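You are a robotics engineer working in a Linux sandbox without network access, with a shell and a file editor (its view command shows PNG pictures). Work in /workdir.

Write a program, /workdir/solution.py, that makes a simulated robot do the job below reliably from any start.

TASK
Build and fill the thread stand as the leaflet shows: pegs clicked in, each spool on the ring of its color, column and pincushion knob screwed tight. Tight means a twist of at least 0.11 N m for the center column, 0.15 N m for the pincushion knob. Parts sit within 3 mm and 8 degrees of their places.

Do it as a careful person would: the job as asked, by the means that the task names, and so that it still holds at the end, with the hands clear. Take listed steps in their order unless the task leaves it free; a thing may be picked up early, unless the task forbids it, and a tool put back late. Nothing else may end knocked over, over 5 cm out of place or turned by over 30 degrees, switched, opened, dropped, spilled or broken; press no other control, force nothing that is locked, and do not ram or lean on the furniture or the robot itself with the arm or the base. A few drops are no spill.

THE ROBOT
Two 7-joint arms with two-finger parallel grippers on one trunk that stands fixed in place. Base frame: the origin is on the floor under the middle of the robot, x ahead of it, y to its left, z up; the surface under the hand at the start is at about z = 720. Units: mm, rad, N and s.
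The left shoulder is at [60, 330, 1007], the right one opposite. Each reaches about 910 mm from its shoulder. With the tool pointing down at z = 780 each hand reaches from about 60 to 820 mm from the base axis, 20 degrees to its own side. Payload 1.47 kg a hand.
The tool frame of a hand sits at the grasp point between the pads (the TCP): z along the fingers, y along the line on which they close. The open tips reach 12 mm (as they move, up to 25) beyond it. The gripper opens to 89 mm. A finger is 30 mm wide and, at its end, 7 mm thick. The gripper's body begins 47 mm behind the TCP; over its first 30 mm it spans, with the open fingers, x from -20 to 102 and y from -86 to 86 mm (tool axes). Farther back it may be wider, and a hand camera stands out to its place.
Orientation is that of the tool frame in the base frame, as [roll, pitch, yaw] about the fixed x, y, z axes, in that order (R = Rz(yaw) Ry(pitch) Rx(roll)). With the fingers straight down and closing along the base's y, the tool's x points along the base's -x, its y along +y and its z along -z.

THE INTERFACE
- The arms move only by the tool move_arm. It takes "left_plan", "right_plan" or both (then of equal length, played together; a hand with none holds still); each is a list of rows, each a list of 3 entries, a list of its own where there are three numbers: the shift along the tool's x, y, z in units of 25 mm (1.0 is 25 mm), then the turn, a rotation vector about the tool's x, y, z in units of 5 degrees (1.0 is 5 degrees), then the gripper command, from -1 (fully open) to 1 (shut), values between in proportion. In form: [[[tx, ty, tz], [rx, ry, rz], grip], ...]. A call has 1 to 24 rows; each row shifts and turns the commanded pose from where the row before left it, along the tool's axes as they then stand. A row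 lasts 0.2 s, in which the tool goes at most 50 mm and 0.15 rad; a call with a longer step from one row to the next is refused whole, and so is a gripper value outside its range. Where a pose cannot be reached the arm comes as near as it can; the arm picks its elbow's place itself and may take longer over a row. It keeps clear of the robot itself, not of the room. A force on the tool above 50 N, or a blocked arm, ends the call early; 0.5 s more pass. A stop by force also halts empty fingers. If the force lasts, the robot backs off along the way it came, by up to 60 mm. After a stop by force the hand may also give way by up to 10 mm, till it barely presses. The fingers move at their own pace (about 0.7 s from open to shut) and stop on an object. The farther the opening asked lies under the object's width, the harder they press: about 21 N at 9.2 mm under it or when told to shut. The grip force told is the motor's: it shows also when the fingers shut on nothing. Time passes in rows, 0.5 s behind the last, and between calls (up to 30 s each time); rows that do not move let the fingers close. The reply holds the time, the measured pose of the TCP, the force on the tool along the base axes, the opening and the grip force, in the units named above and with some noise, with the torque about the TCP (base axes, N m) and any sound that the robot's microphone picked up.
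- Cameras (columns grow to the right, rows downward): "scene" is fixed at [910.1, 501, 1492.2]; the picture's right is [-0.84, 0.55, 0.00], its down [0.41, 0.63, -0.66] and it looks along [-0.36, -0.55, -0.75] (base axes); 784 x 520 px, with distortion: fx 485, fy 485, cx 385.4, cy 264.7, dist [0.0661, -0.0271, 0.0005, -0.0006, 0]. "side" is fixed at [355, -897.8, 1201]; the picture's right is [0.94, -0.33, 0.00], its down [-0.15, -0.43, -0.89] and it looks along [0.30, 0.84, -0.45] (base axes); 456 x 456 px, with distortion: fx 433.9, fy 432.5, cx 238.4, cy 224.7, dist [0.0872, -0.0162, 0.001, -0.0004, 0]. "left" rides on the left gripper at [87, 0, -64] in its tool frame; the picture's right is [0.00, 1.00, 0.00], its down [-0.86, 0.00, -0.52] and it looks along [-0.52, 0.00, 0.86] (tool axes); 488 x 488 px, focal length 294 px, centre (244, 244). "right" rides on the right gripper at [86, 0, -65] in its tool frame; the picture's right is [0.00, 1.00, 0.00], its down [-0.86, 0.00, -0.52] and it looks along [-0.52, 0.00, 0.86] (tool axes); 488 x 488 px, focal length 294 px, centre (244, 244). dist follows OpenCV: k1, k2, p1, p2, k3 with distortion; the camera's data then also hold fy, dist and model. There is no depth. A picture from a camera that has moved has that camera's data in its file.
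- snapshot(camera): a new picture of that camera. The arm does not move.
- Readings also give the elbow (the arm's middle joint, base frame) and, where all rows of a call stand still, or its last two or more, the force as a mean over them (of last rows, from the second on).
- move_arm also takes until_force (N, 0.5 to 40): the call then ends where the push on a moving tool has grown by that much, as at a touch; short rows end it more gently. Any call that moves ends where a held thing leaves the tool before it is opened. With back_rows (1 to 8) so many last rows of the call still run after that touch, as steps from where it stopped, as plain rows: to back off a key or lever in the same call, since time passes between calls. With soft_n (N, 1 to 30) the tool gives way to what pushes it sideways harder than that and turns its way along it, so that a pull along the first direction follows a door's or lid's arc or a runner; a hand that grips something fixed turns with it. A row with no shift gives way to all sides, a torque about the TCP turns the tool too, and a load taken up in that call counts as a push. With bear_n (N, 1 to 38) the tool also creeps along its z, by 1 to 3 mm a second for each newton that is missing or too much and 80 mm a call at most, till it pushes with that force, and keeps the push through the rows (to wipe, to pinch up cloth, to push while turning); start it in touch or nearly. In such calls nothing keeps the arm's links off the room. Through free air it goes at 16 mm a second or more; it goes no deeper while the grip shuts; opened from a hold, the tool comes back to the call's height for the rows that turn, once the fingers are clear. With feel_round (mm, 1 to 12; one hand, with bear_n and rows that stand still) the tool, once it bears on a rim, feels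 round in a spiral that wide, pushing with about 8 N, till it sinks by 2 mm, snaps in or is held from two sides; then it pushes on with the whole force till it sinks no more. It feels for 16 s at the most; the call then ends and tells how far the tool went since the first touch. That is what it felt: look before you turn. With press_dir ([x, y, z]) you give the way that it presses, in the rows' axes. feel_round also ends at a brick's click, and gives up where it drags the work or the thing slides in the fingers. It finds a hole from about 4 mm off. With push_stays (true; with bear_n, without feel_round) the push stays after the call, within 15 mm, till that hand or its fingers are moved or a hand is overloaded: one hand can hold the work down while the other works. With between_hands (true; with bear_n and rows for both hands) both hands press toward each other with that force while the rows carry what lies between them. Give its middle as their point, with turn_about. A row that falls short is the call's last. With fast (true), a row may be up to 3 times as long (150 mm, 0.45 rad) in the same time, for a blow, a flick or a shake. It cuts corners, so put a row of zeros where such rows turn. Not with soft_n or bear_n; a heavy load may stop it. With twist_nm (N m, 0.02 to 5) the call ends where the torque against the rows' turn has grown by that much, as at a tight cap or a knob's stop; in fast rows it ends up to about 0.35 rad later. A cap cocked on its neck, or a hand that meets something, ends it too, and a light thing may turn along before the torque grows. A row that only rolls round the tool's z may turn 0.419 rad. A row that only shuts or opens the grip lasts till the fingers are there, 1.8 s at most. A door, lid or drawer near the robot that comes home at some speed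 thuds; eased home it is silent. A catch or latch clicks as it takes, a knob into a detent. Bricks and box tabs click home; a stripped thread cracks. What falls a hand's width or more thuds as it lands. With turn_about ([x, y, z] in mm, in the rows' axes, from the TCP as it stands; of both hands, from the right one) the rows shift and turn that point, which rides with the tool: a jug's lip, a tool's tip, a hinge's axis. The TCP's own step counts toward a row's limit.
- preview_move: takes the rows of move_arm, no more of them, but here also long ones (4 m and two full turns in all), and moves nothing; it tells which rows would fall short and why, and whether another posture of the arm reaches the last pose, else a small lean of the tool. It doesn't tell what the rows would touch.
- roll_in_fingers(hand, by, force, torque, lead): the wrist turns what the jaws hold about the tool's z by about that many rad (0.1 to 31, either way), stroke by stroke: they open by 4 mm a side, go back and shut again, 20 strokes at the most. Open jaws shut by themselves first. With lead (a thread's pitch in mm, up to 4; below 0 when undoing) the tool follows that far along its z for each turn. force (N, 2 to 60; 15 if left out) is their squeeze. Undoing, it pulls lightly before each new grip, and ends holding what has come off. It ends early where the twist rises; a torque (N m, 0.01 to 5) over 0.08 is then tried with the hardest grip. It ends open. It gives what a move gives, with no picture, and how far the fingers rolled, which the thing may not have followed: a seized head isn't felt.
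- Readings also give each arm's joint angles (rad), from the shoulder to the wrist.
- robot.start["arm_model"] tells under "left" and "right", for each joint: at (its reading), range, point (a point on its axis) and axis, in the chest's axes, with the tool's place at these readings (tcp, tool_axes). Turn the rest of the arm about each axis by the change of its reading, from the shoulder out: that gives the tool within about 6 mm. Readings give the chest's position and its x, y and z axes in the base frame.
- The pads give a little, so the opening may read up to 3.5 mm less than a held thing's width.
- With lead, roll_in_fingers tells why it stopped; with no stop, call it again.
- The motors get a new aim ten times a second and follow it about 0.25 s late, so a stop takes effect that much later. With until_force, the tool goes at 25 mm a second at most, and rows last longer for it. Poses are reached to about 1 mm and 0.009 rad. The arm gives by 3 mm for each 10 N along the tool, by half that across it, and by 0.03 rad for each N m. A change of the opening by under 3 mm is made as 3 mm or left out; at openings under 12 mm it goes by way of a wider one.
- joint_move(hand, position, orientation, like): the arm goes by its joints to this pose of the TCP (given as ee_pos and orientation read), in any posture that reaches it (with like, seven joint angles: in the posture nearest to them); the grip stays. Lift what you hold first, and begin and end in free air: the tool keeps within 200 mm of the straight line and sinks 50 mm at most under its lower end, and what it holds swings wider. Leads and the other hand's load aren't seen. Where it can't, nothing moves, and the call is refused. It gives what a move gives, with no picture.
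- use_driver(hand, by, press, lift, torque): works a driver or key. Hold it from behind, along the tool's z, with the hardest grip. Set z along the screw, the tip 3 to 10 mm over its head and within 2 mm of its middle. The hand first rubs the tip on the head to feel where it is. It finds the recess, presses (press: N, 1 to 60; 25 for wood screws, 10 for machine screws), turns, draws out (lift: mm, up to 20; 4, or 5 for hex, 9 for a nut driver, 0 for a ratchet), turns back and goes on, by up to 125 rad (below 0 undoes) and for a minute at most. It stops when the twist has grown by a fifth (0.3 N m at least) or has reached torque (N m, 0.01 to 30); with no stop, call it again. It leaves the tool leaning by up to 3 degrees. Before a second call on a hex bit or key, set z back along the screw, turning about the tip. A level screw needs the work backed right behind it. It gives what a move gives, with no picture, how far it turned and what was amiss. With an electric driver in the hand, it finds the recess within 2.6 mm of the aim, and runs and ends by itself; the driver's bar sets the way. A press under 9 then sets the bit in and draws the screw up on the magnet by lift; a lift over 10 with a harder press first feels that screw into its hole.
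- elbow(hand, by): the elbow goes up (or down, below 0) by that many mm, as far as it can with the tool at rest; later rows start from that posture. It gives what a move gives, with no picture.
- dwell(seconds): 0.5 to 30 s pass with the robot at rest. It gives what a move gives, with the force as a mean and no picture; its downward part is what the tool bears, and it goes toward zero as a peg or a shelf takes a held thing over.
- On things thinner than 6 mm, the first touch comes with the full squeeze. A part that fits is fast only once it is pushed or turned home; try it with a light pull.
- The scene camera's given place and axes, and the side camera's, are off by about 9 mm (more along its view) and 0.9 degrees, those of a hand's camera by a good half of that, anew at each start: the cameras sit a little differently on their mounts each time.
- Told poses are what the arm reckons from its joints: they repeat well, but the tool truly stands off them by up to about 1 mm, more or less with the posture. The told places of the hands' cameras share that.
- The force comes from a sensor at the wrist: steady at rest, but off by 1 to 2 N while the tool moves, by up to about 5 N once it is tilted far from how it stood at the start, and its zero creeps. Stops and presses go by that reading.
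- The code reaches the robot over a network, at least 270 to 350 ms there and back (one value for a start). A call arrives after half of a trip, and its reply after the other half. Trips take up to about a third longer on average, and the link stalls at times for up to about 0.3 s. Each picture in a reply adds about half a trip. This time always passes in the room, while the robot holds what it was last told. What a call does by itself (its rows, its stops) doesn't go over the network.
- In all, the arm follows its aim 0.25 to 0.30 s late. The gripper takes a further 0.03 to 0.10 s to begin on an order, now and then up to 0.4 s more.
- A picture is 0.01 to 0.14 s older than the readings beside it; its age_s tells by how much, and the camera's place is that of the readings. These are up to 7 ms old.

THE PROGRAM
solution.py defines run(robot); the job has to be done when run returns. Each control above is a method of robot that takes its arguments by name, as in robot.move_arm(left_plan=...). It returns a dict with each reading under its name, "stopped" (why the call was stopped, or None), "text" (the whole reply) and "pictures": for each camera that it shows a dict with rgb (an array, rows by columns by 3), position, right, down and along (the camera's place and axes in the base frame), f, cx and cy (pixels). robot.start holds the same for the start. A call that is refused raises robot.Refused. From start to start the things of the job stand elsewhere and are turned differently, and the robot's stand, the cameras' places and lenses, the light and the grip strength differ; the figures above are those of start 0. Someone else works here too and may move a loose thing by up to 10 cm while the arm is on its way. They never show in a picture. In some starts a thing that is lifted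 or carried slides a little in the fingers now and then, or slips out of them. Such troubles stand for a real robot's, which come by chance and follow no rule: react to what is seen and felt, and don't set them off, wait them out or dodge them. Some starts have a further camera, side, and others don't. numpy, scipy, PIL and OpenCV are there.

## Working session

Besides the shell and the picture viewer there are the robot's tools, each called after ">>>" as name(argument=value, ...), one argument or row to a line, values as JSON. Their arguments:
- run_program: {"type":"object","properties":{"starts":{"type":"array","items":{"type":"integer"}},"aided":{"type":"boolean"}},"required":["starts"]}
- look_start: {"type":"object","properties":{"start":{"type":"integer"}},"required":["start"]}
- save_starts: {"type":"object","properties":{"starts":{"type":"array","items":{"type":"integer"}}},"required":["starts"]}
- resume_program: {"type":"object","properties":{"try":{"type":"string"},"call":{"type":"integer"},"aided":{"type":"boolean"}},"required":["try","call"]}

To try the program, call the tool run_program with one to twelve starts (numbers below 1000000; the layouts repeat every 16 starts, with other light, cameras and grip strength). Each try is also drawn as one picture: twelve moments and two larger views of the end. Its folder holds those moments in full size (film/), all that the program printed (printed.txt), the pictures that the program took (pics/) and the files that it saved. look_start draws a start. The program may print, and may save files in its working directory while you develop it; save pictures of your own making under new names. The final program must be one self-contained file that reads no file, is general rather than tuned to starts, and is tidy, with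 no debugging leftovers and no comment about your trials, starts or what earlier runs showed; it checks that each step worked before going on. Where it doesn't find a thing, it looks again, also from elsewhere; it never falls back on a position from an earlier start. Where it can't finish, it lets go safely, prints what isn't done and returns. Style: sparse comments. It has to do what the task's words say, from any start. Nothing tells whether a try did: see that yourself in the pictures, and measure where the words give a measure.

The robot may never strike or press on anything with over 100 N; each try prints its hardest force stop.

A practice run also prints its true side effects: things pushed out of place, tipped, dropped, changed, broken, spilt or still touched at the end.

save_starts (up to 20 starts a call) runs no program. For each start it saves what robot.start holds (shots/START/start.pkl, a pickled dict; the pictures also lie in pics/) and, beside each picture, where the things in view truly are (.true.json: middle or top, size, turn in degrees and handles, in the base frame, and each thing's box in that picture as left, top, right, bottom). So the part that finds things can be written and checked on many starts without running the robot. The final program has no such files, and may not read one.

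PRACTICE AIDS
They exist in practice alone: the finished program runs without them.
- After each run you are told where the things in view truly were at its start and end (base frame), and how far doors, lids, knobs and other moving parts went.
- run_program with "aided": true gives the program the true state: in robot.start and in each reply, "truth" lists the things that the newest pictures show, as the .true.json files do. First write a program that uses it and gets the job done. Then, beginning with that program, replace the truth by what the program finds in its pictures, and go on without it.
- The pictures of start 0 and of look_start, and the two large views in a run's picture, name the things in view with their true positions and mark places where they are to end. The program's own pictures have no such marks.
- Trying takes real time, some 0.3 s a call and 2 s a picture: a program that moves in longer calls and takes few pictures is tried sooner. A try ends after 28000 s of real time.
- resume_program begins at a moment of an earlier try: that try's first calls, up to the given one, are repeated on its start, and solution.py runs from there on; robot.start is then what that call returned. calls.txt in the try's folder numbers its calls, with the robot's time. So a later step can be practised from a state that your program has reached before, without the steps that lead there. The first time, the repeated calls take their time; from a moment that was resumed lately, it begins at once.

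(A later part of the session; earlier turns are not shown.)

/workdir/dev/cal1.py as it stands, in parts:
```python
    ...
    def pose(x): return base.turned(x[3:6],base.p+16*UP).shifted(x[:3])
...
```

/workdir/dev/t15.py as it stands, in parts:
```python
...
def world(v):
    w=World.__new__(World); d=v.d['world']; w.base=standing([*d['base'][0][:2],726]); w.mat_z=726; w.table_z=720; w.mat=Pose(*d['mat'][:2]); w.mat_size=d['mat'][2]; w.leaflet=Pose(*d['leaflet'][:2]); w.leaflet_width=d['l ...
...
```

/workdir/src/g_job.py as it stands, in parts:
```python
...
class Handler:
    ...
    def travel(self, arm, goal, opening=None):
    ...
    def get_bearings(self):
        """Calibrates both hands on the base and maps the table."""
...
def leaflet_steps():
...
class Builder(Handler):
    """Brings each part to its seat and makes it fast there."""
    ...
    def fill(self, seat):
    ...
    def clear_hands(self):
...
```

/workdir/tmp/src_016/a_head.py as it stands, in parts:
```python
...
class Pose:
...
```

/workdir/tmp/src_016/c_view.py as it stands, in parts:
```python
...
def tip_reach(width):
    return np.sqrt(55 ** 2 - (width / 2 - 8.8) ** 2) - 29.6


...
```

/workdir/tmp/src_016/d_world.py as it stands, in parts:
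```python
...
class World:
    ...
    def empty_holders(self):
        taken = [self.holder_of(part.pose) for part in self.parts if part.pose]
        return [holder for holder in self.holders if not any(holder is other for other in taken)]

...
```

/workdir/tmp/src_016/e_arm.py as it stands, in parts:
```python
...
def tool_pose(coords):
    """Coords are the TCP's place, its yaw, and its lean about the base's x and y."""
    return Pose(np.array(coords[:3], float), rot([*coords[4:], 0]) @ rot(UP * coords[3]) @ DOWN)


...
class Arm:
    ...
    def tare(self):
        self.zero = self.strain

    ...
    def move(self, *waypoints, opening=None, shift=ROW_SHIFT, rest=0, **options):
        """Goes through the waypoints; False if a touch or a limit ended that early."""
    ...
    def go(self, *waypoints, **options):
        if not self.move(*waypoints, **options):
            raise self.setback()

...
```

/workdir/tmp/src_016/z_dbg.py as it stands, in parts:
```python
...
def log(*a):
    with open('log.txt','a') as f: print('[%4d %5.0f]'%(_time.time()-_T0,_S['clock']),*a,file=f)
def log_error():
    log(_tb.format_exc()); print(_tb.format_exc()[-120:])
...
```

```bash
cd /workdir && cat src/a_head.py src/b_models.py src/e_arm.py
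```

```text
"""Builds and fills the thread stand with two arms, guided by the hand cameras and by touch."""
import copy
import itertools
import re
from contextlib import suppress
from dataclasses import dataclass

import cv2
import numpy as np
from scipy.ndimage import maximum_filter
from scipy.optimize import least_squares
from scipy.spatial.transform import Rotation

UP = np.array([0.0, 0.0, 1.0])
DOWN = np.diag([-1.0, 1.0, -1.0])


def rot(vector):
    return cv2.Rodrigues(np.array(vector, float))[0]


def unit(v):
    return v / np.maximum(np.linalg.norm(v, axis=-1, keepdims=True), 1e-9)


def wrap(angle, period=2 * np.pi):
    return (angle + period / 2) % period - period / 2


def heading(angle):
    return np.array([np.cos(angle), np.sin(angle), 0.0])


def swing(a, b):
    """Shortest rotation vector that takes the direction a to b."""
    normal = np.array([a[1] * b[2] - a[2] * b[1], a[2] * b[0] - a[0] * b[2], a[0] * b[1] - a[1] * b[0]])
    sine = np.sqrt(normal @ normal)
    return normal * np.arctan2(sine, a @ b) / max(sine, 1e-12)


def between(a, b):
    return np.arccos(min(max(a @ b, -1.0), 1.0))


@dataclass
class Pose:
    p: np.ndarray
    R: np.ndarray

    def __call__(self, points):
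        return np.asarray(points, float) @ self.R.T + self.p

    def __matmul__(self, other):
        return Pose(self(other.p), self.R @ other.R)

    def inverse(self):
        return Pose(-self.p @ self.R, self.R.T)

    def local(self, points):
        return (points - self.p) @ self.R

    def shifted(self, by):
        return Pose(self.p + by, self.R)

    def turned(self, vector, about):
        Q = rot(vector)
        return Pose(about + Q @ (self.p - about), Q @ self.R)

    @property
    def axis(self):
        return self.R[:, 2]

    @property
    def tilt(self):
        return between(self.axis, UP)

    @property
    def yaw(self):
        x = rot(swing(self.axis, UP)) @ self.R[:, 0]
        return np.arctan2(x[1], x[0])


def standing(p, yaw=0.0):
    return Pose(np.array(p, float), rot(UP * yaw))


# ---------------------------------------------------------------- the parts

COLORS = ["yellow", "orange", "red", "purple", "blue", "green"]


class Solid:
    """A turned shape. The profile runs (radius, height, material from there on) from its underside to its top."""

    def __init__(self, profile, at=(0.0, 0.0), smooth=()):
        self.r, self.h = np.array([node[:2] for node in profile], float).T
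        self.materials = [node[2] for node in profile]
        self.at = np.array([*at, 0.0])
        self.smooth = smooth

    def radius(self, h):
        return np.interp(h, self.h + 1e-6 * np.arange(len(self.h)), self.r, left=-1, right=-1)

    def contains(self, points, margin):
        q = points - self.at
        rho, h = np.hypot(q[..., 0], q[..., 1]), q[..., 2]
        return rho < np.minimum(self.radius(h - margin), self.radius(h + margin)) - margin

    def stretches(self):
        for i in range(len(self.r) - 1):
            dr, dh = self.r[i + 1] - self.r[i], self.h[i + 1] - self.h[i]
            yield self.r[i], self.h[i], dr, dh, np.hypot(dr, dh), self.materials[i]

    def ring(self, r, h, angles):
        return self.at + np.stack(np.broadcast_arrays(r * np.cos(angles), r * np.sin(angles), h), -1)

    def core(self):
        h = np.linspace(self.h[0], self.h[-1], 9)[1:-1, None]
        return self.ring(0.6 * self.radius(h), h, np.arange(6)).reshape(-1, 3)

    def outline(self, eye, step):
        """Points and tangents of the rims and silhouettes, as seen from the eye."""
        x, y, z = eye - self.at
        for i in np.flatnonzero(self.r):
            angles = np.linspace(0, 2 * np.pi, max(10, int(6.3 * self.r[i] / step)), endpoint=False)
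            if i in self.smooth:
                out = x * np.cos(angles) + y * np.sin(angles) - self.r[i]
                facing = np.outer(np.diff(self.h)[i - 1:i + 1], out).T - np.diff(self.r)[i - 1:i + 1] * (z - self.h[i])
                angles = angles[facing.prod(1) < 0]
            yield self.ring(self.r[i], self.h[i], angles), self.ring(1, 0, angles + np.pi / 2) - self.at
        for r, h, dr, dh, length, _ in self.stretches():
            cosine = (r + dr * (z - h) / dh) / max(np.hypot(x, y), 1e-6) if dh else 2
            if abs(cosine) < 1 and length > 2:
                count = max(1, int(length / step))
                t = (np.arange(count) + 0.5) / count
                for angle in np.arctan2(y, x) + np.array([-1, 1]) * np.arccos(cosine):
                    along = (dr * heading(angle) + dh * UP) / length
                    yield self.ring(r + t * dr, h + t * dh, angle), np.tile(along, (count, 1))

    def skin(self, step):
        """Points, normals and materials all over the surface."""
        for r, h, dr, dh, length, material in self.stretches():
            count = max(1, round(length / step))
            for t in (np.arange(count) + 0.5) / count:
                angles = np.linspace(0, 2 * np.pi, max(6, int(6.3 * (r + t * dr) / step)), endpoint=False)
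                normals = (self.ring(dh, -dr, angles + t) - self.at) / length
                yield self.ring(r + t * dr, h + t * dh, angles + t), normals, [material] * len(angles)


class Model:
    def __init__(self, kind, *solids, color=None, step=3.0):
        self.kind, self.solids, self.color, self.step = kind, solids, color, step
        self.height = max(s.h.max() for s in solids)
        self.radius = solids[0].r.max()
        self.middle = UP * self.height / 2
        self.size = np.hypot(self.radius, self.height / 2)
        points, normals, materials = zip(*(piece for s in solids for piece in s.skin(step)))
        self.points, self.normals = np.vstack(points), np.vstack(normals)
        self.materials = np.concatenate(materials)
        angles = np.linspace(0, 2 * np.pi, 24, endpoint=False)
        self.hull = np.vstack([s.ring(r, h, angles) for s in solids for r, h in zip(s.r, s.h)] + [self.points])
        self.cloud = self.hull[np.unique(np.round(self.hull / (1.4 * step)), axis=0, return_index=True)[1]]

    def hides(self, points, eye):
        """Whether the model stands between the eye and each point, all in its own frame."""
        rays = unit(eye - points)
        reach = np.linalg.norm(points - self.middle, axis=1).max() + self.size
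        depths = np.r_[0.8, 1.6, np.arange(2.5, min(reach, 200), 2.5)]
        probes = points[:, None] + rays[:, None] * depths[:, None]
        return np.any([s.contains(probes, 0.15).any(1) for s in self.solids if s.h[-1] > s.h[0]], 0)

    def outline(self, eye, step):
        points, tangents = map(np.vstack, zip(*(piece for s in self.solids for piece in s.outline(eye, step))))
        seen = ~self.hides(points, eye)
        return points[seen], tangents[seen]


BASE_HEIGHT, STUD_TOP, RING_PITCH, RING_RADIUS, PEG_DEPTH = 16.0, 28.0, 62.0, 19.3, 12.0
COLUMN_SHOULDER, DISC, HUB_TOP, PIN_TOP, PIN_PITCH = 66.0, 5.8, 18.0, 22.0, 34.0
RINGS = {color: RING_PITCH * heading(i * np.pi / 3) + BASE_HEIGHT * UP for i, color in enumerate(COLORS)}
PINS = [PIN_PITCH * heading(i * np.pi / 2) + DISC * UP for i in range(4)]

BASE = Model(
    "base",
    Solid([(0, 0, None), (85.7, 0, None), (85.9, 13, None), (83, BASE_HEIGHT, "wood"), (0, BASE_HEIGHT, None)]),
    *[Solid([(RING_RADIUS, BASE_HEIGHT, color), (3.6, BASE_HEIGHT, None)], at=at[:2]) for color, at in RINGS.items()],
    step=6.0)
COLUMN = Model("column", Solid(
    [(3, 0, "walnut"), (12.8, 0, "walnut"), (12.8, 14.3, "walnut"), (10.8, 19.8, "walnut"), (12, 25.5, "walnut"),
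     (12, 65, "walnut"), (11, COLUMN_SHOULDER, "walnut"), (3, COLUMN_SHOULDER, "grey"), (3, 92.5, "grey"),
     (2, 94, None), (0, 94, None)], smooth=(2, 3, 4, 5, 8)))
PEG_TOP = [(3.5, 65.3, "wood"), (2.8, 66, "wood"), (0, 66, None)]
PEG = Model("peg", Solid([(0, 0, "wood"), (2.8, 0, "wood"), (3.5, 0.7, "wood"), *PEG_TOP]), step=2.5)
HOLDER = Model("holder", Solid([(0, 0, "mat"), (12, 0, "mat"), (12, 15, "mat"), (4, 15, None)]))
RACKED_PEG = Model("peg", Solid([(0, 0, None), (12, 0, "mat"), (12, 15, "mat"), (3.5, 15, "wood"), *PEG_TOP]), step=2.5)
SPOOLS = {color: Model("spool", Solid(
    [(4.1, 0, "wood"), (15, 0, "wood"), (15, 2.8, "wood"), (13.9, 2.8, color), (13.9, 41.2, "wood"),
     (15, 41.2, "wood"), (15, 44, "wood"), (4.1, 44, None)]), color=color) for color in COLORS}
TIER = Model(
    "tier",
    Solid([(3.5, 0, "wood"), (45.8, 0, "wood"), (45.8, DISC, "wood"), (11.9, DISC, "wood"), (11.9, HUB_TOP, "wood"),
           (3.5, HUB_TOP, None)]),
    *[Solid([(2.5, DISC, None), (2.5, PIN_TOP, "grey"), (0, PIN_TOP, None)], at=at[:2]) for at in PINS],
    step=4.0)
BOBBIN = Model("bobbin", Solid(
    [(3, 0, "steel"), (10.3, 0, "grey"), (10.3, 1, None), (9.4, 1, "grey"), (9.4, 10.5, None), (10.3, 10.5, "grey"),
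     (10.3, 11.5, "steel"), (3, 11.5, None)]), step=2.0)
KNOB = Model("knob", Solid(
    [(3, 0, "walnut"), (11, 0, "walnut"), (16, 11.5, "pink"), (20.5, 17, "pink"), (21.3, 23, "pink"),
     (19.3, 31.5, "pink"), (10.3, 38.3, "pink"), (0, 40, None)], smooth=(3, 4, 5, 6)))


# ---------------------------------------------------------------- the arms

FULL_OPEN = 89.0
WRIST_BACK, WRIST_OFFSET, MAX_STRETCH, FULL_STRETCH = 247.0, 76.0, 639.0, 646.0
ROW_SHIFT, CARRY_SHIFT, ROW_TURN, MAX_ROWS = 47.0, 32.0, 0.145, 24
STROKE, LEAD = 4.7, 1.0
SAG, SPREAD = 0.9, 0.3  # mm that the outstretched arm gives upward and outward for each newton of push


class Setback(Exception):
    """Something didn't work out, but can be tried again."""


class Trouble(Exception):
    """The job can't go on."""


def tool_pose(coords):
    """Coords are the TCP's place, its yaw, and its lean about the base's x and y."""
    return Pose(np.array(coords[:3], float), rot([*coords[4:], 0]) @ rot(UP * coords[3]) @ DOWN)


def row(start, end, opening):
    turn = Rotation.from_matrix(start.R.T @ end.R).as_rotvec(degrees=True)
    return [(start.local(end.p) / 25).tolist(), (turn / 5).tolist(), float(np.clip(1 - 2 * opening / FULL_OPEN, -1, 1))]


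class Arm:
    def __init__(self, robot, name):
        self.robot, self.name, self.side = robot, name, 1 if name == "left" else -1
        self.shoulder = np.array(robot.start["chest position"]) + [60, 330 * self.side, 0]
        self.opening = FULL_OPEN
        self.mount, self.white = np.zeros(6), None
        self.offset, self.lens_offset, self.lens_gaps = np.zeros(3), np.zeros(3), []
        self.held = self.hold = None
        self.clicks = 0
        self.read(robot.start)
        self.tare()
        self.came_from = self.pose.p

    def read(self, reply, trust=0.0):
        """Takes in the readings. Trust is the weight of the reckoned aim against the measured pose."""
        self.reply = reply
        self.pose = Pose(reply[f"{self.name}_ee_pos"] + self.offset,
                         Rotation.from_euler("xyz", reply[f"{self.name}_orientation"]).as_matrix())
        self.width = reply[f"{self.name}_gripper_width"]
        self.joints = reply[f"{self.name}_joint angles"]
        self.strain = np.array([reply[f"{self.name}_ft_force"][2], reply[f"{self.name}_wrist_torque"][2]])
        self.clicks += bool(re.search("heard:.*(snap|click)", reply.get("text", "")))
        if trust:
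            miss = Rotation.from_matrix(self.aim.R @ self.pose.R.T).as_rotvec()
            self.aim = Pose(self.pose.p + np.clip(trust * (self.aim.p - self.pose.p), -0.7, 0.7),
                            rot(trust * miss) @ self.pose.R)
        else:
            self.aim = self.pose
        log_reply(self, reply)  # dbg

    def align(self, shift):
        """Shifts the camera's told places, and the readings of the TCP into agreement with them."""
        self.lens_offset, self.offset = shift, shift + np.mean(self.lens_gaps, 0)
        self.pose, self.aim = self.pose.shifted(self.offset), self.aim.shifted(self.offset)

    def tare(self):
        self.zero = self.strain

    @property
    def load(self):
        return (self.strain - self.zero)[0]

    @property
    def twist(self):
        return (self.strain - self.zero)[1]

    def wrist(self, pose):
        return pose.p - WRIST_BACK * pose.axis - self.shoulder

    def bearing(self, pose):
        x, y, _ = self.wrist(pose)
        return np.arctan2(y, x)

    def winding(self, pose):
        """How far the last joint is turned from its end stop, at which the camera faces the shoulder."""
        x = rot(swing(pose.axis, -UP)) @ pose.R[:, 0]
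        return (self.side * (np.arctan2(-x[1], -x[0]) - self.bearing(pose)) + 0.1) % (2 * np.pi) - 0.1

    def coords(self, pose):
        return np.r_[pose.p, self.bearing(pose) + self.side * self.winding(pose), swing(-UP, pose.axis)[:2]]

    def stretch(self, pose):
        wrist = self.wrist(pose)
        along = wrist @ pose.axis
        return np.hypot(along, np.linalg.norm(wrist - along * pose.axis) - WRIST_OFFSET)

    def reaches(self, pose, limit=MAX_STRETCH):
        margin = 0.25 + 0.5 * between(pose.axis, -UP)
        return (self.stretch(pose) < limit and np.linalg.norm(self.wrist(pose)[:2]) > 270
                and margin < self.winding(pose) < 5.9 - margin)

    def drawn_in(self, pose):
        while self.stretch(pose) > MAX_STRETCH - 2:
            pose = pose.shifted(-3 * heading(self.bearing(pose)))
        return pose

    def facing(self, point, winding, pitch=0.0):
        """The tool pointing down at a place, with its camera tipped up by the pitch."""
        x, y, _ = np.array(point, float) - self.shoulder
        pose = tool_pose([*point, np.arctan2(y, x) + self.side * winding, 0, 0])
        return pose @ Pose(np.zeros(3), rot([0, pitch, 0]))

    def steps(self, start, waypoints, shift=ROW_SHIFT, turn=ROW_TURN):
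        poses = [start]
        for goal in waypoints:
            a, b = self.coords(poses[-1]), self.coords(goal)
            angle = abs(b[3] - a[3]) + np.linalg.norm((b - a)[4:]) + 1e-6
            count = max(np.linalg.norm((b - a)[:3]) / shift, angle / turn)
            poses += [tool_pose(c) for c in np.linspace(a, b, int(np.ceil(count)) + 1)[1:]]
        return poses

    def move(self, *waypoints, opening=None, shift=ROW_SHIFT, rest=0, **options):
        """Goes through the waypoints; False if a touch or a limit ended that early."""
        self.opening = self.opening if opening is None else opening
        self.came_from = self.aim.p if waypoints else self.came_from
        poses = self.steps(self.aim, waypoints, shift)
        poses += poses[-1:] * rest
        for i in range(0, len(poses) - 1, MAX_ROWS):
            piece = poses[i:i + MAX_ROWS + 1]
            plan = [row(a, b, self.opening) for a, b in zip(piece, piece[1:])]
            reply = self.robot.move_arm(**{f"{self.name}_plan": plan}, **options)
            arrived = not reply["stopped"] and "out of reach" not in reply["text"]
            self.aim = piece[-1]
            self.read(reply, 0.7 * (arrived and "bear_n" not in options))
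            if not arrived:
                return False
        return True

    def go(self, *waypoints, **options):
        if not self.move(*waypoints, **options):
            raise self.setback()

    def setback(self):
        return Setback(f"the {self.name} arm didn't get there: {self.reply['stopped'] or 'out of reach'}")

    def grip(self, opening):
        self.move(opening=opening, rest=1)

    def sink(self, over, z, pace=3.0):
        """Comes in under a pose, then goes straight down to a height or till it touches."""
        self.aim = self.pose
        self.move(over.shifted(-2 * UP), over.shifted(UP * (z - over.p[2])), until_force=3, shift=pace)

    def feel(self, over, z, force):
        """The height at which the tool is held up under a pose."""
        self.go(over, rest=1)
        self.tare()
        self.sink(over, z)
        self.push(force, over.p)
        height = self.pose.p[2]
        self.ease()
        return height

    def probe(self, over, floor, mouth, drop, radius, force):
        """Feels for a hole under a pose and at six spots round it; True once the tool has dropped below the mouth."""
        self.go(over, rest=1)
        self.tare()
        for aside in [np.zeros(3)] + [radius * heading(i * np.pi / 3) for i in range(6)]:
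            if aside.any():
                raised = self.aim.shifted(3.5 * UP)
                over = over.shifted(UP * (raised.p[2] - over.p[2]))
                self.go(raised, over.shifted(aside), rest=1)
            self.sink(over.shifted(aside), floor)
            if self.pose.p[2] > mouth - drop - 1:
                self.push(force, over.p + aside)
            log("probe", (self.pose.p - over.p)[:2].round(1), round(self.pose.p[2] - mouth, 1), round(self.load, 1))  # dbg
            height = self.pose.p[2]
            self.ease()
            if height < mouth - drop:
                return True
            mouth = max(height, mouth - 0.4)
        return False

    def push(self, force, over):
        """Presses down till something clicks or the force is reached, and keeps the tool over the spot."""
        clicks, floor = self.clicks, self.pose.p[2] - 8
        for _ in range(4 + int(force / 3)):
            more = min(force - self.load, 4.5)
            if more < 1 or self.clicks > clicks or self.pose.p[2] < floor:
                break
            inward = -0.7 * SPREAD * more * heading(self.bearing(self.pose))
            self.move(self.aim.shifted(inward - SAG * more * UP + 0.7 * (over - self.pose.p) * [1, 1, 0]), rest=1)

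    def ease(self):
        """Takes the push off."""
        if self.load > 2:
            outward = 0.7 * SPREAD * heading(self.bearing(self.pose))
            self.move(self.aim.shifted(self.load * (SAG * UP + outward)), rest=1)

    def roll(self, angle, pace=0.4):
        """Turns about the tool's own axis."""
        count = int(np.ceil(abs(angle) / pace))
        plan = [row(self.aim, self.aim @ standing([0, 0, 0], angle / count), self.opening) for _ in range(count)]
        if plan:
            self.read(self.robot.move_arm(**{f"{self.name}_plan": plan}))

    def wind_back(self):
        self.roll(self.side * self.joints[6] - STROKE / 2)

    def screw_stroke(self, axis, twist):
        """Turns clockwise about an upright axis, following the thread; False if the twist rose first."""
        angles = np.arange(0, self.side * self.joints[6] + STROKE / 2, 0.14)[1:]
        return self.move(*[self.aim.turned(-UP * angle, axis).shifted(-UP * LEAD * angle / (2 * np.pi))
                           for angle in angles], twist_nm=twist)

    def could(self, *waypoints):
        poses = self.steps(self.aim, waypoints, 2000, 1.5)[:MAX_ROWS + 1]
        plan = [row(a, b, self.opening) for a, b in zip(poses, poses[1:])]
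        try:
            text = self.robot.preview_move(**{f"{self.name}_plan": plan})["text"]
        except self.robot.Refused:
            return True
        log("preview", text)  # dbg
        return "fall short" not in text

    def snapshot(self):
        picture = self.robot.snapshot(camera=self.name)["pictures"][self.name]
        self.lens_gaps.append(picture["position"] - self.pose(LENS) + self.offset)
        return {**picture, "position": picture["position"] + self.lens_offset}, self.width

    def look(self):
        view = View(*self.snapshot(), self.mount, self.white)
        log_view(self, view)  # dbg
        return view
```

```bash
cd /workdir/dev && python3 vlib.py 016:133 127 130 131 139 && cat ../src/c_view.py | sed -n 1,75p
```

```text
# ---------------------------------------------------------------- the gripper's shape

LENS = np.array([86.3, 0.0, -64.6])
CAMERA = Pose(LENS, rot([0, -0.5432, 0]) @ rot(UP * np.pi / 2))


def tip_reach(width):
    return np.sqrt(55 ** 2 - (width / 2 - 8.8) ** 2) - 29.6


def finger_boxes(width):
    """Low and high corners, in the tool frame, of boxes that enclose the fingers and their links."""
    inner, tip = width / 2, tip_reach(width)
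    one = [([-15, inner, tip - 18], [15, inner + 7.5, tip]),
           ([-15, inner, tip - 40], [15, inner + 13, tip - 18]),
           ([-16, inner, tip - 52], [16, inner + 27, tip - 40]),
           ([-20, inner, -95], [20, inner + 42, tip - 52])]
    mirrored = [([lo[0], -hi[1], lo[2]], [hi[0], -lo[1], hi[2]]) for lo, hi in one]
    return np.array(one + mirrored, float)


BODY_BOXES = np.array([([-20, -45, -77], [20, 45, -47]),
                       ([20, -46, -110], [103, 46, -47]),
                       ([-45, -62, -290], [50, 62, -77])], float)


def corners(boxes):
    return boxes[:, list(itertools.product((0, 1), repeat=3)), [0, 1, 2]]


# ---------------------------------------------------------------- pictures

# Each material is a line of (red/green, blue/green, brightness), as logarithms and relative to the mat.
MATERIALS = {
    "mat": [(0, 0, 0.5), (0.06, 0.02, -1.0)],
    "wood": [(0.59, 0.01, 0.9), (0.72, -0.27, -0.2)],
    "walnut": [(0.76, 0, 0.2), (0.9, -0.18, -0.6)],
    "grey": [(0.52, 0.15, 1.2), (0.49, 0.18, -0.4)],
    "black": [(0.5, 0.18, -0.9), (0.5, 0.18, -2.6)],
    "pink": [(0.76, 0.3, 0.9), (1.02, 0.3, 0)],
    "yellow": [(0.58, -0.44, 0.8), (0.68, -1.14, -0.3)],
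    "orange": [(0.88, -0.32, 0.6), (1.22, -0.86, -0.4)],
    "red": [(1.2, 0.15, 0.4), (1.75, 0.08, -0.9)],
    "purple": [(0.7, 0.6, 0.5), (0.92, 0.87, -0.8)],
    "blue": [(0.22, 0.5, 0.5), (-0.1, 0.76, -0.7)],
    "green": [(0.14, -0.11, 0.5), (-0.25, -0.44, -0.6)],
}
LABEL = {name: i for i, name in enumerate(MATERIALS)}
UNSEEN = len(LABEL)
EDGE_BINS = 8


def shades(rgb):
    logs = np.log(cv2.GaussianBlur(rgb.astype(np.float32), (0, 0), 0.7) + 6)
    return np.dstack([logs[..., 0] - logs[..., 1], logs[..., 2] - logs[..., 1], logs.mean(-1)])


def mat_shade(images):
    shade = np.vstack([shades(rgb)[::4, ::4].reshape(-1, 3) for rgb in images])
    greenish = (shade[:, 0] < -0.25) & (shade[:, 1] < 0.05) & (shade[:, 1] > shade[:, 0])
    return np.median(shade[greenish], 0) if greenish.sum() > 200 else None


def classify(rgb, white):
    weights = np.float32([1, 1, 0.22])
    shade = (shades(rgb) - np.float32(white)) * weights
    distances = []
    for start, end in np.float32(list(MATERIALS.values())) * weights:
        offset, line = shade - start, end - start
        along = np.clip(offset @ line / (line @ line), 0, 1)
        distances.append(((offset - along[..., None] * line) ** 2).sum(-1))
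    return np.argmin(distances, 0).astype(np.uint8)


def edge_bins(normals):
```

View /workdir/tmp/v.png

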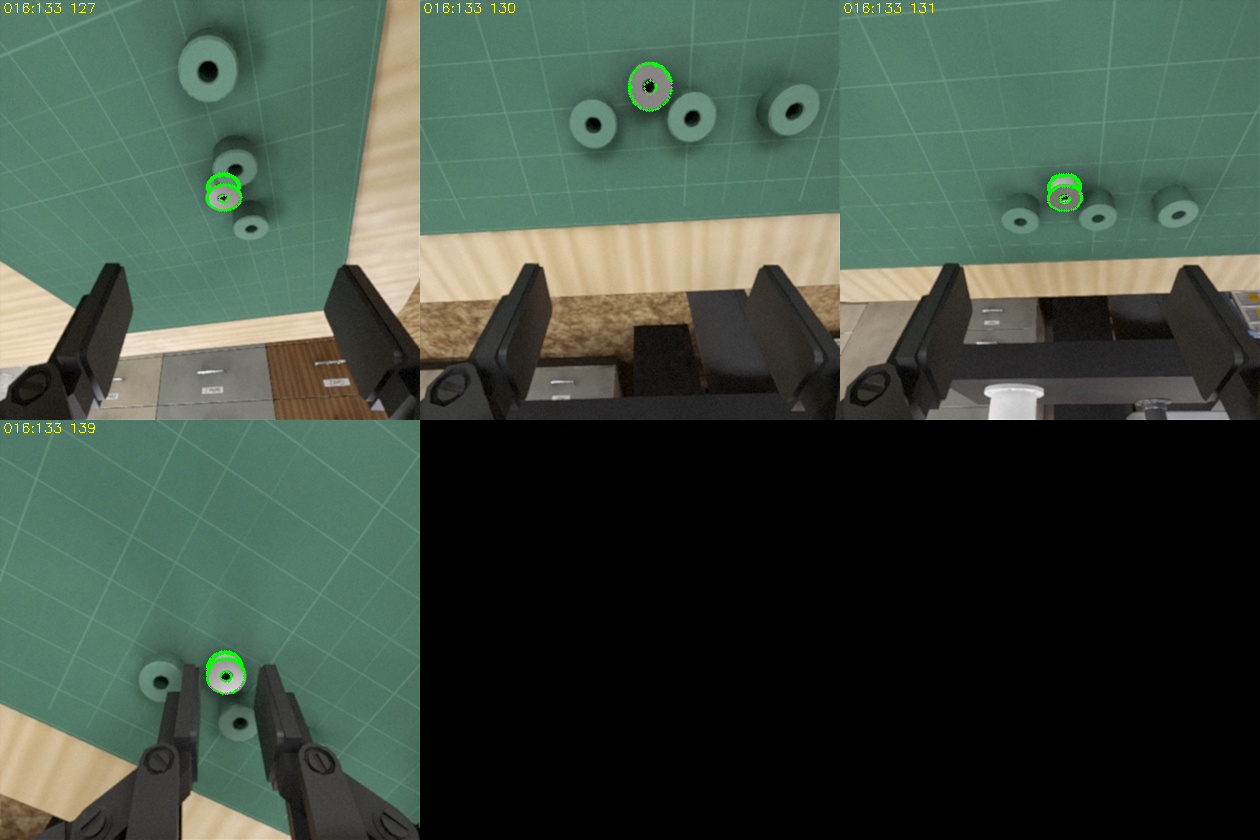

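```bash
cd /workdir && cat dev/build.py src/z_dbg.py && cat dev/x_inj.py | head -60
```

```text
import sys, glob, re
final='final' in sys.argv
parts=[open(f).read() for f in sorted(glob.glob('/workdir/src/[a-y]_*.py'))]
s=''.join(p.rstrip('\n')+'\n\n\n' for p in parts).rstrip('\n')+'\n'
if final: s=''.join(l for l in s.splitlines(True) if not l.rstrip().endswith('# dbg'))
else:
    only=[a for a in sys.argv[1:] if not a.endswith('.py')]
    s+='\nONLY=%r\n'%(only or None)+open('/workdir/src/z_dbg.py').read()
    for a in sys.argv[1:]:
        if a.endswith('.py'): s+='\n'+open(a).read()
compile(s,'solution.py','exec'); open('/workdir/solution.py','w').write(s); print(len(s.splitlines()),'lines')
import time as _time, pickle as _pickle, traceback as _tb
_T0=_time.time(); _S={'n':0,'clock':0,'calls':0}
np.set_printoptions(suppress=True,linewidth=250)
def log(*a):
    with open('log.txt','a') as f: print('[%4d %5.0f]'%(_time.time()-_T0,_S['clock']),*a,file=f)
def log_error():
    log(_tb.format_exc()); print(_tb.format_exc()[-120:])
def log_reply(arm,r):
    _S['clock']=r['clock']; h=arm.name
    extra=[l for l in r['text'].split('\n') if not l.startswith(('clock','left_','right_','chest','left joints','right joints'))]
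    log('    .',h[0],arm.pose.p.round(1),arm.coords(arm.pose)[3:].round(2),'F',np.array(r[h+'_ft_force']),'T',r[h+'_wrist_torque'][2],'w',arm.width,r[h+'_grip_force'],'q',np.round(r[h+'_joint angles'],1)[[2,6]],*(['|',' | '.join(extra).replace('the force on the tool changed by as much as was asked','TOUCH').replace("; the commanded pose now lies on the row's line, as far along as the tool got",'')] if extra else []))
def log_view(arm,v):
    _S['n']+=1
    d=dict(jpg=cv2.imencode('.png',v.rgb)[1],f=v.f,cx=v.centre[0],cy=v.centre[1],position=v.told.p,right=v.told.R[:,0],down=v.told.R[:,1],along=v.told.R[:,2],tool=(v.tool.p,v.tool.R),width=v.width,mount=arm.mount,white=arm.white,hand=arm.name,truth=_S.get('truth'))
    if _S.get('job') and _S['job'].world:
        w=_S['job'].world; d['world']=dict(base=(w.base.p,w.base.R),parts=[(p.name,p.pose and (p.pose.p,p.pose.R),p.seat and p.seat.name,p is arm.held) for p in w.parts],hold=arm.hold and (arm.hold.p,arm.hold.R),holders=[(p.p,p.R) for p in w.holders],mat=(w.mat.p,w.mat.R,w.mat_size),leaflet=w.leaflet and (w.leaflet.p,w.leaflet.R,420))
    _pickle.dump(d,open('v%03d.pkl'%_S['n'],'wb')); log('  view',_S['n'],arm.name)
_init=Handler.__init__
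def _init2(self,robot): _S['job']=self; _init(self,robot)
Handler.__init__=_init2
def dev_skip(seat): return ONLY is not None and not any(k in seat.name for k in ONLY)

import os as _os
START=int(_os.getcwd().rsplit('start',1)[1]) if 'start' in _os.getcwd() else -1

FAULTS={}
_travel=Handler.travel
def _travel2(self,arm,goal,opening=None):
    todo=FAULTS.get(START,[])
    f=arm.held and next((f for f in todo if f[0]==arm.held.name),None)
    if f:
        todo.remove(f)
        if f[1]=='slide': log('FAULT slide',f[2]); arm.hold=arm.hold.shifted(f[2]*UP@arm.pose.R)
        if f[1]=='drop':
            way=route(arm,Room(self.world,arm.held),arm.aim,goal,arm.width,arm.held.model,arm.hold); poses=arm.steps(arm.aim,way,15)
            stop=poses[int(f[2]*(len(poses)-1))]; n=int(f[2]*(len(poses)-1))
            arm.move(*poses[1:n+1][::3],stop); log('FAULT drop at',arm.pose.p.round()); arm.move(opening=arm.width+12,rest=3); arm.grip(0)
            raise Setback('injected drop')
    return _travel(self,arm,goal,opening)
Handler.travel=_travel2
import random as _random, resource as _resource
P_FAULT={'bobbin':0.6,'spool':0.2,'tier':0.25,'knob':0.25,'peg':0.0,'column':0.0}
class Faulty:
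    def __init__(s,robot): s.robot=robot; s.left=None; s.rng=_random.Random(START)
    def __getattr__(s,k): return getattr(s.robot,k)
    def snapshot(s,**kw):
        r=s.robot.snapshot(**kw); _S['truth']=r.get('truth'); return r
    def move_arm(s,**kw):
        job=_S['job']; arm=job.plan and job.plan.arm; key=arm and arm.name+'_plan'
        if not(arm and arm.held and s.left is not None and key in kw and len(kw)==1 and job.holding()): return s.robot.move_arm(**kw)
        rows=kw[key]
        for i,r in enumerate(rows):
            s.left-=25*np.linalg.norm(r[0])
            if s.left<0 and i<20:
                s.left=None; g=1-2*(arm.width+16)/89
                tail=[[r[0],r[1],g] for r in rows[i:i+2]]
                tail+=[[[0,0,0],[0,0,0],g]]*(3-len(tail))
                s.robot.move_arm(**{key:rows[:i]+tail})
                reply=dict(s.robot.move_arm(**{key:[[[0,0,0],[0,0,0],1.0]]})); reply['stopped']='injected'
                log('FAULT drop',arm.held.name,reply[arm.name+'_ee_pos'])
                return reply
        return s.robot.move_arm(**kw)
def _init3(self,robot): _S['job']=self; _init(self,Faulty(robot))
Handler.__init__=_init3
_fill=Builder.fill; _done=set()
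def _fill2(self,seat):
    F=self.robot; F.left=F.rng.uniform(25,260) if F.rng.random()<P_FAULT[seat.model.kind] else None
    log('rss',_resource.getrusage(_resource.RUSAGE_SELF).ru_maxrss//1024,'fault at',F.left and round(F.left))
    if seat.carrier and not seat.carrier.part or seat.model.color and 'peg at '+seat.model.color not in _done or seat.model is TIER and 'center column' not in _done: return
    try: _fill(self,seat); _done.add(seat.name)
    except (Trouble,F.Refused) as t: log('TROUBLE',t); print('TROUBLE',seat.name,t)
    except Exception: log_error()
Builder.fill=_fill2
```

```bash
cd /workdir && cat > dev/x_thick.py <<'EOF'
def run(robot):
    b, seats = Builder(robot), leaflet_steps()
    try:
        b.get_bearings()
        b.fill(seats[2])
        arm=b.plan.arm; h=b.world.empty_holders()[0]
        log('HOLDER',h.p,arm.name)
        for name,yaw,depths in (('thick',np.pi/2,(1.5,4,7,10,13)),('wide',0,(4,13))):
          for side in (-1,1):
            P=lambda dx,dz: Pose(np.r_[h.p[0]+dx*side,h.p[1],b.world.mat_z+15+tip_reach(0)+dz], tool_pose([0,0,0,np.pi if name=='wide' else arm.side*np.pi/2,0,0]).R)
            far=31 if name=='thick' else 36
            b.travel(arm,P(far,40),0)
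            for d in depths:
                arm.go(P(far,-d),rest=2); arm.tare()
                arm.move(P(far-16,-d),shift=0.6,until_force=2.5)
                arm.move(rest=3)
                log('THICK',name,side,d,(arm.pose.p-P(0,0).p).round(1),arm.reply[arm.name+'_ft_force'])
                arm.go(P(far,-d),rest=1)
            arm.go(P(far,40))
    except Exception: log_error()
    b.clear_hands()
EOF
python3 dev/build.py dev/x_thick.py; grep -n "def empty_holders" -A6 src/d_world.py
```

```text
2151 lines
188:    def empty_holders(self):
189-        taken = [self.holder_of(part.pose) for part in self.parts if part.pose]
190-        return [holder for holder in self.holders if not any(holder is other for other in taken)]
191-
192-    def move_base(self, pose):
193-        for part in self.parts:
194-            if part.seat:
```

>>> run_program(
  starts=[133],
  aided=true,
)

```text
start 133: the program ran to its end; ended at 301 s after 150 calls; force stops 0; side effects: none; picture: runs/017_start133/film.png
truly, at the start (base frame, mm): red wooden spool middle [562.0, -345.0, 748.0], turned 80.0 degrees; orange wooden spool middle [537.0, 163.0, 748.0], turned 93.0 degrees; yellow wooden spool middle [735.0, 290.0, 748.0], turned -132.0 degrees; green wooden spool middle [511.0, -46.0, 745.0], turned 109.0 degrees; blue wooden spool middle [642.0, -306.0, 748.0], turned -98.0 degrees; purple wooden spool middle [679.0, 123.0, 748.0], turned 144.0 degrees; bobbin tier middle [765.0, 175.0, 737.0], turned -90.0 degrees; wound bobbin middle [560.0, 328.0, 732.0], turned 147.0 degrees; wound bobbin middle [605.0, 301.0, 732.0], turned 119.0 degrees; wound bobbin middle [731.0, -336.0, 732.0], turned 103.0 degrees; wound bobbin middle [711.0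, -376.0, 732.0], turned -23.0 degrees; center column middle [853.0, -62.0, 732.0], turned 157.0 degrees; spool peg middle [600.0, 135.0, 759.0], turned 180.0 degrees; spool peg middle [600.0, -165.0, 759.0], turned 180.0 degrees; spool peg middle [600.0, 185.0, 759.0], turned 180.0 degrees; spool peg middle [600.0, -215.0, 759.0], turned 180.0 degrees
truly, at the end (base frame, mm): red wooden spool middle [562.0, -345.0, 748.0], turned 80.0 degrees; orange wooden spool middle [537.0, 163.0, 748.0], turned 93.0 degrees; yellow wooden spool middle [735.0, 290.0, 748.0], turned -132.0 degrees; green wooden spool middle [511.0, -46.0, 745.0], turned 109.0 degrees; blue wooden spool middle [642.0, -306.0, 748.0], turned -98.0 degrees; purple wooden spool middle [679.0, 123.0, 748.0], turned 144.0 degrees; bobbin tier middle [765.0, 175.0, 737.0], turned -90.0 degrees; wound bobbin middle [560.0, 328.0, 732.0], turned 147.0 degrees; wound bobbin middle [605.0, 301.0, 732.0], turned 119.0 degrees; wound bobbin middle [731.0, -336.0, 732.0], turned 103.0 degrees; wound bobbin middle [711.0, -376.0, 732.0], turned -23.0 degrees; center column middle [853.0, -62.0, 732.0], turned 157.0 degrees; spool peg middle [695.0, 47.0, 762.0], turned 179.0 degrees; spool peg middle [600.0, -165.0, 759.0], turned 180.0 degrees; spool peg middle [600.0, 185.0, 759.0], turned 180.0 degrees; spool peg middle [600.0, -215.0, 759.0], turned 180.0 degrees
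```

```bash
cd /workdir && grep -E "THICK|HOLDER|Trace|Error" runs/017_start133/log.txt; grep -n "found\|mount" runs/017_start133/log.txt | head -30
```

```text
[ 370   157] HOLDER [599.21913919 133.94925186 725.23378092] left
[ 399   168] THICK thick -1 1.5 [-18.2  -0.2  -0.9] [-0.8, 0.1, 0.5]
[ 423   178] THICK thick -1 4 [-18.8   0.2  -4.3] [-0.9, 0.3, 0.6]
[ 447   188] THICK thick -1 7 [-18.9  -0.1  -6.7] [-0.6, -0.2, 0.2]
[ 466   195] THICK thick -1 10 [-25.1   0.3 -10.1] [-0.8, 0.3, 0.5]
[ 486   203] THICK thick -1 13 [-25.4   0.1 -12.8] [-0.6, 0.1, 0.2]
[ 513   216] THICK thick 1 1.5 [18.  -0.1 -1. ] [0.6, -0.1, 2.3]
[ 533   226] THICK thick 1 4 [18.7  0.6 -3.9] [-0.2, 0.0, 0.5]
[ 555   235] THICK thick 1 7 [18.7 -0.4 -6.7] [-0.1, -0.1, 0.7]
[ 572   243] THICK thick 1 10 [ 25.3  -0.  -10. ] [-0.4, -0.2, 0.5]
[ 588   251] THICK thick 1 13 [ 25.5  -0.1 -13.1] [-0.2, 0.0, 0.6]
[ 617   264] THICK wide -1 4 [-27.2   0.2  -4.1] [-0.8, 0.2, 0.4]
[ 641   272] THICK wide -1 13 [-27.1   0.1 -12.6] [-0.5, -0.2, 0.3]
[ 671   284] THICK wide 1 4 [27.1 -0.4 -3.9] [0.0, 0.0, 0.5]
[ 697   292] THICK wide 1 13 [ 27.    0.2 -12.8] [-0.1, -0.3, 0.5]
32:[  76    42] mount [ 0.2864 -2.9269 -8.1607 -0.0046  0.0055  0.0031] [694.   -16.27 725.18] 0.523094679274552 [0. 0. 0.] [-0.79 -0.93 -0.43]
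61:[ 153    82] mount [-9.6921  0.0389 -1.4332  0.0007  0.0074 -0.0065] [694.19 -14.28 725.7 ] 0.523296155095641 [-0.19 -1.99 -0.52] [-0.94 -1.58 -0.43]
64:[ 165    85] found yellow spool [733.9 289.2 747.2] 0 0.86
65:[ 168    85] found orange spool [536.3 162.1 747.3] 0 0.81
66:[ 170    85] found red spool [ 560.9 -346.1  746.9] 0 0.81
67:[ 172    85] found purple spool [678.  122.  747.3] 0 0.71
68:[ 174    85] found blue spool [ 641.1 -307.2  746.7] 0 0.79
69:[ 178    85] found knob [ 800.9 -229.1  745.1] 0 0.6
70:[ 191    85] found column [851.7 -63.2 731.6] 91 0.49
71:[ 201    85] found tier [764.3 174.1 736.4] 0 0.83
72:[ 207    85] found bobbin [558.7 326.9 731. ] 0 0.91
73:[ 207    85] found bobbin [604.1 300.4 730.8] 0 0.85
74:[ 207    85] found bobbin [ 730.  -337.1  730.9] 0 0.84
75:[ 207    85] found bobbin [ 710.  -377.2  730.8] 0 0.83
```

```bash
cd /workdir && cat > dev/x_thick.py <<'EOF'
def run(robot):
    b, seats = Builder(robot), leaflet_steps()
    try:
        b.get_bearings()
        arm=b.arms[1]; h=min((p for p in b.world.holders if p.p[1]>0),key=lambda p:p.p[1])
        log('HOLDER',h.p,arm.name)
        side=-1
        for opening,cases in ((0,((4,0),(13,0),(19,0),(26,0),(33,0),(39,0),(45,0),(49,0),(19,9),(19,13),(19,16))),(30,((4,0),(13,0),(26,0),(39,0),(45,0),(49,0)))):
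            P=lambda dx,dz,dy=0: Pose(np.r_[h.p[0]+(dx+opening/2)*side,h.p[1]-dy,b.world.mat_z+66+tip_reach(opening)+dz], tool_pose([0,0,0,arm.side*np.pi/2,0,0]).R)
            b.travel(arm,P(40,30),opening)
            for d,dy in cases:
                far=22 if d<30 else 42
                arm.go(P(far,-d,dy),rest=2); arm.tare()
                arm.move(P(4,-d,dy),shift=1,until_force=2.5)
                arm.move(rest=3)
                log('THICK',opening,d,dy,(arm.pose.p-P(0,0).p).round(1),arm.reply[arm.name+'_ft_force'])
                arm.go(P(42,-d,dy),rest=1)
            arm.go(P(42,30))
    except Exception: log_error()
    b.clear_hands()
EOF
python3 dev/build.py dev/x_thick.py
```

```text
2150 lines
```

>>> run_program(
  starts=[133],
  aided=true,
)

```text
start 133: the program ran to its end; ended at 294 s after 135 calls; force stops 0; side effects: none; picture: runs/018_start133/film.png
truly, at the start (base frame, mm): red wooden spool middle [562.0, -345.0, 748.0], turned 80.0 degrees; orange wooden spool middle [537.0, 163.0, 748.0], turned 93.0 degrees; yellow wooden spool middle [735.0, 290.0, 748.0], turned -132.0 degrees; green wooden spool middle [511.0, -46.0, 745.0], turned 109.0 degrees; blue wooden spool middle [642.0, -306.0, 748.0], turned -98.0 degrees; purple wooden spool middle [679.0, 123.0, 748.0], turned 144.0 degrees; bobbin tier middle [765.0, 175.0, 737.0], turned -90.0 degrees; wound bobbin middle [560.0, 328.0, 732.0], turned 147.0 degrees; wound bobbin middle [605.0, 301.0, 732.0], turned 119.0 degrees; wound bobbin middle [731.0, -336.0, 732.0], turned 103.0 degrees; wound bobbin middle [711.0, -376.0, 732.0], turned -23.0 degrees; center column middle [853.0, -62.0, 732.0], turned 157.0 degrees; spool peg middle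 [600.0, 135.0, 759.0], turned 180.0 degrees; spool peg middle [600.0, -165.0, 759.0], turned 180.0 degrees; spool peg middle [600.0, 185.0, 759.0], turned 180.0 degrees; spool peg middle [600.0, -215.0, 759.0], turned 180.0 degrees
truly, at the end (base frame, mm): red wooden spool middle [562.0, -345.0, 748.0], turned 80.0 degrees; orange wooden spool middle [535.0, 164.0, 748.0], turned 96.0 degrees; yellow wooden spool middle [735.0, 290.0, 748.0], turned -132.0 degrees; green wooden spool middle [511.0, -46.0, 745.0], turned 109.0 degrees; blue wooden spool middle [642.0, -306.0, 748.0], turned -98.0 degrees; purple wooden spool middle [679.0, 123.0, 748.0], turned 144.0 degrees; bobbin tier middle [765.0, 175.0, 737.0], turned -90.0 degrees; wound bobbin middle [560.0, 328.0, 732.0], turned 147.0 degrees; wound bobbin middle [605.0, 301.0, 732.0], turned 119.0 degrees; wound bobbin middle [731.0, -336.0, 732.0], turned 103.0 degrees; wound bobbin middle [711.0, -376.0, 732.0], turned -23.0 degrees; center column middle [853.0, -62.0, 732.0], turned 157.0 degrees; spool peg middle [603.0, 135.0, 759.0], turned -180.0 degrees; spool peg middle [600.0, -165.0, 759.0], turned 180.0 degrees; spool peg middle [600.0, 185.0, 759.0], turned 180.0 degrees; spool peg middle [600.0, -215.0, 759.0], turned 180.0 degrees
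```

```bash
cd /workdir && grep -E "THICK|HOLDER|Trace|Error" runs/018_start133/log.txt
```

```text
[ 201    87] HOLDER [599.2642987  133.87486391 725.1184205 ] left
[ 263   128] THICK 0 4 0 [-3.5  0.5 -5.1] [-1.1, -0.5, 0.1]
[ 286   135] THICK 0 13 0 [-10.2  -0.3 -12.9] [-1.9, 0.0, 0.1]
[ 305   143] THICK 0 19 0 [-10.7   0.2 -19. ] [-2.3, -0.1, 0.6]
[ 326   151] THICK 0 26 0 [-11.6  -0.1 -25.9] [-2.2, -0.4, 0.3]
[ 353   163] THICK 0 33 0 [-12.6  -0.2 -33. ] [-1.9, 0.1, 0.7]
[ 380   176] THICK 0 39 0 [-13.4   0.1 -39.1] [-1.6, 0.3, 0.4]
[ 406   188] THICK 0 45 0 [-14.2  -0.1 -45.1] [-1.2, 0.1, 0.1]
[ 435   199] THICK 0 49 0 [-17.6  -0.3 -49.4] [-2.3, 0.1, 0.8]
[ 455   207] THICK 0 19 9 [-10.2  -9.1 -19.1] [-2.2, -0.2, 1.1]
[ 476   215] THICK 0 19 13 [ -4.6 -12.6 -18.6] [-3.1, 0.3, 0.8]
[ 498   224] THICK 0 19 16 [ -3.9 -16.3 -19. ] [-2.8, -0.1, 0.4]
[ 526   235] THICK 30 4 0 [-3.5 -0.4 -4.2] [-2.5, -0.2, 0.5]
[ 547   243] THICK 30 13 0 [-11.1  -0.2 -13.3] [-2.0, 0.0, 0.5]
[ 571   249] THICK 30 26 0 [-16.6  -1.9 -20.4] [-0.4, 0.0, 0.9]
[ 619   262] THICK 30 39 0 [-10.6  -1.3 -38.3] [-1.5, -0.7, 4.9]
[ 668   274] THICK 30 45 0 [-11.5   0.3 -45.1] [-0.6, -0.9, 5.2]
[ 713   286] THICK 30 49 0 [-13.7  -1.2 -48.2] [-0.8, -1.9, 5.3]
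```

```bash
cd /workdir && grep -n "finger_boxes" src/*.py && sed -n 75,135p src/c_view.py && cat dev/t23.py | head -40 && ls dev/t*.py | tail -40 >/dev/null; head -30 dev/t18.py
```

```text
src/c_view.py:11:def finger_boxes(width):
src/c_view.py:92:        for box in corners(finger_boxes(width)):
src/f_plan.py:74:        boxes = np.vstack([finger_boxes(opening)[:4] + np.outer([-1, 1], [margin, margin, 0]),
src/f_plan.py:83:        fingers, body = pose(corners(finger_boxes(opening))), pose(corners(BODY_BOXES))
def edge_bins(normals):
    return np.round(np.arctan2(normals[:, 1], normals[:, 0]) * EDGE_BINS / np.pi).astype(int) % EDGE_BINS


class View:
    """One picture of a hand camera, with its materials and edges."""

    def __init__(self, picture, width, mount, white):
        self.rgb, self.width = picture["rgb"], width
        self.f, self.centre = picture["f"], np.array([picture["cx"], picture["cy"]])
        self.limit = np.array(self.rgb.shape[1::-1]) - 1
        u, _, vt = np.linalg.svd(np.array([picture["right"], picture["down"], picture["along"]], float).T)
        self.told = Pose(np.array(picture["position"], float), u @ vt)
        self.correct(mount)
        self.smooth = cv2.GaussianBlur(np.sqrt(self.rgb.astype(np.float32) + 8), (0, 0), 0.7)
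        self.labels = classify(self.rgb, white)
        self.labels[[0, -1]] = self.labels[:, [0, -1]] = UNSEEN
        for box in corners(finger_boxes(width)):
            box[:, 2] = np.maximum(box[:, 2], -50)
            outline = cv2.convexHull(self.project(self.tool(box)).round().astype(np.int32))
            cv2.fillConvexPoly(self.labels, outline, UNSEEN)
            cv2.polylines(self.labels, [outline], True, UNSEEN, 7)
        gx, gy = (cv2.Sobel(self.smooth, cv2.CV_32F, *order) / 8 for order in ((1, 0), (0, 1)))
        straight, diagonal = (gx * gx - gy * gy).sum(-1), 2 * (gx * gy).sum(-1)
        self.ridges = np.empty((EDGE_BINS, *straight.shape), np.uint8)
        for i, angle in enumerate(np.arange(EDGE_BINS) * 2 * np.pi / EDGE_BINS):
            power = np.maximum(np.cos(angle) * straight + np.sin(angle) * diagonal, 0)
            self.ridges[i] = 255 * cv2.GaussianBlur(power / (power + 0.04), (0, 0), 0.8)

    def correct(self, mount):
        self.tool, self.camera = self.told @ CAMERA.inverse(), self.told @ Pose(mount[:3], rot(mount[3:]))

    def from_tool(self):
        """The same view with the tool's frame in place of the base frame."""
        view = copy.copy(self)
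        view.camera = self.tool.inverse() @ self.camera
        return view

    def without(self, things):
        """The same view with the edges of known things wiped out."""
        view, known = copy.copy(self), np.zeros(self.ridges.shape, bool)
        for model, pose in things:
            points, normals = self.outline(model, pose, step=1.5)
            known[(edge_bins(normals), *self.index(points))] = True
        view.ridges = self.ridges * ~maximum_filter(known, (3, 5, 5), mode="wrap")
        return view

    def project(self, points):
        q = self.camera.local(points)
        return q[..., :2] / np.maximum(q[..., 2:], 1) * self.f + self.centre

    def index(self, points):
        pixels = np.clip(self.project(points) + 0.5, 0, self.limit).astype(int)
        return pixels[..., 1], pixels[..., 0]

    def label(self, points):
        return self.labels[self.index(points)]

    def shows(self, model, pose, others):
        """The share of the model that lies in the picture and not behind the fingers or other things."""
        points = pose(model.solids[0].core())
from wl import *
for run,n,at in (('014:102',93,(565,132)),('014:102',115,(569,132)),('014:103',75,(806,133)),('014:100',91,(698,-124)),('014:105',95,(612,-153)),('014:100',99,(705,-132))):
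    j=job(run,n); w=j.world; d=lambda p:np.linalg.norm(p.centre[:2]-at) if p.pose else 1e3
    part=min(w.parts,key=d)
    if d(part)>15: j=job(run,n-1); w=j.world; part=min(w.parts,key=d)
    t=time.time(); r=next(nudges(j.arms,w,part),None)
    print(run,part.name,part.centre.round(),part.pose.axis.round(2),r and (r[0].name,r[0].coords(r[1]).round(1),r[2].round(),r[3]),round(time.time()-t))
j=job('012:40',105); w=j.world; part=[p for p in w.parts if p.pose is None][0]
for at in ([645-70,85+5,742],[645+35,85+62,742],[645-25,85-20,813.8],[645-92,85-20,726]):
    part.pose=standing(at); part.pose.p[2]=w.ground(part.pose.p); t=time.time(); r=next(nudges(j.arms,w,part),None)
    print(at,r and (r[0].name,r[0].coords(r[1]).round(1),r[2].round(),r[3]),round(time.time()-t))
from wl import *
import re
for s in sys.argv[1:]:
    run='012:'+s; j=job(run,19); w=j.world; V=[]
    for n in range(1,19):
        d=raw(run,n); hand=d['hand']; late=next(raw(run,k) for k in range(19,90) if raw(run,k)['hand']==hand); d['rgb']=cv2.imdecode(d['jpg'],1)
        if (n-1)%9<4: V.append(View(d,d['width'],late['mount'],late['white']))
    old=[(p.name,p.centre,p.pose.tilt) for p in w.parts if p.pose]; t=time.time()
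    w.parts=[]; hs=w.holders; w.holders=[]; w.holders=[p for p,_ in w.search(RACKED_PEG,V,w.things(),6)]
    w.parts=[Part(PEG,p) for p in w.holders]+[Part(m) for m in [*SPOOLS.values(),KNOB,COLUMN,TIER]+[BOBBIN]*4]
    j.find_missing(V); t=time.time()-t
    print(s,len(old),'%.0fs'%t,' '.join('%.0f'%min(np.linalg.norm(c-p.centre) for n,c,_ in old if n==p.name) if p.pose else 'MISSING '+p.name for p in w.parts))
    for near in ([480,w.base.p[1]+100,726],[500,w.base.p[1]-150,726]):
        t=time.time(); conv=convincing; convincing=lambda *a:True
        print('   false pegs',[(p(PEG.middle).round().tolist(),round(np.degrees(p.tilt)),round(float(sc),2)) for p,sc in w.search(PEG,V,w.things(),2,np.array(near))],round(time.time()-t)); convincing=conv
```

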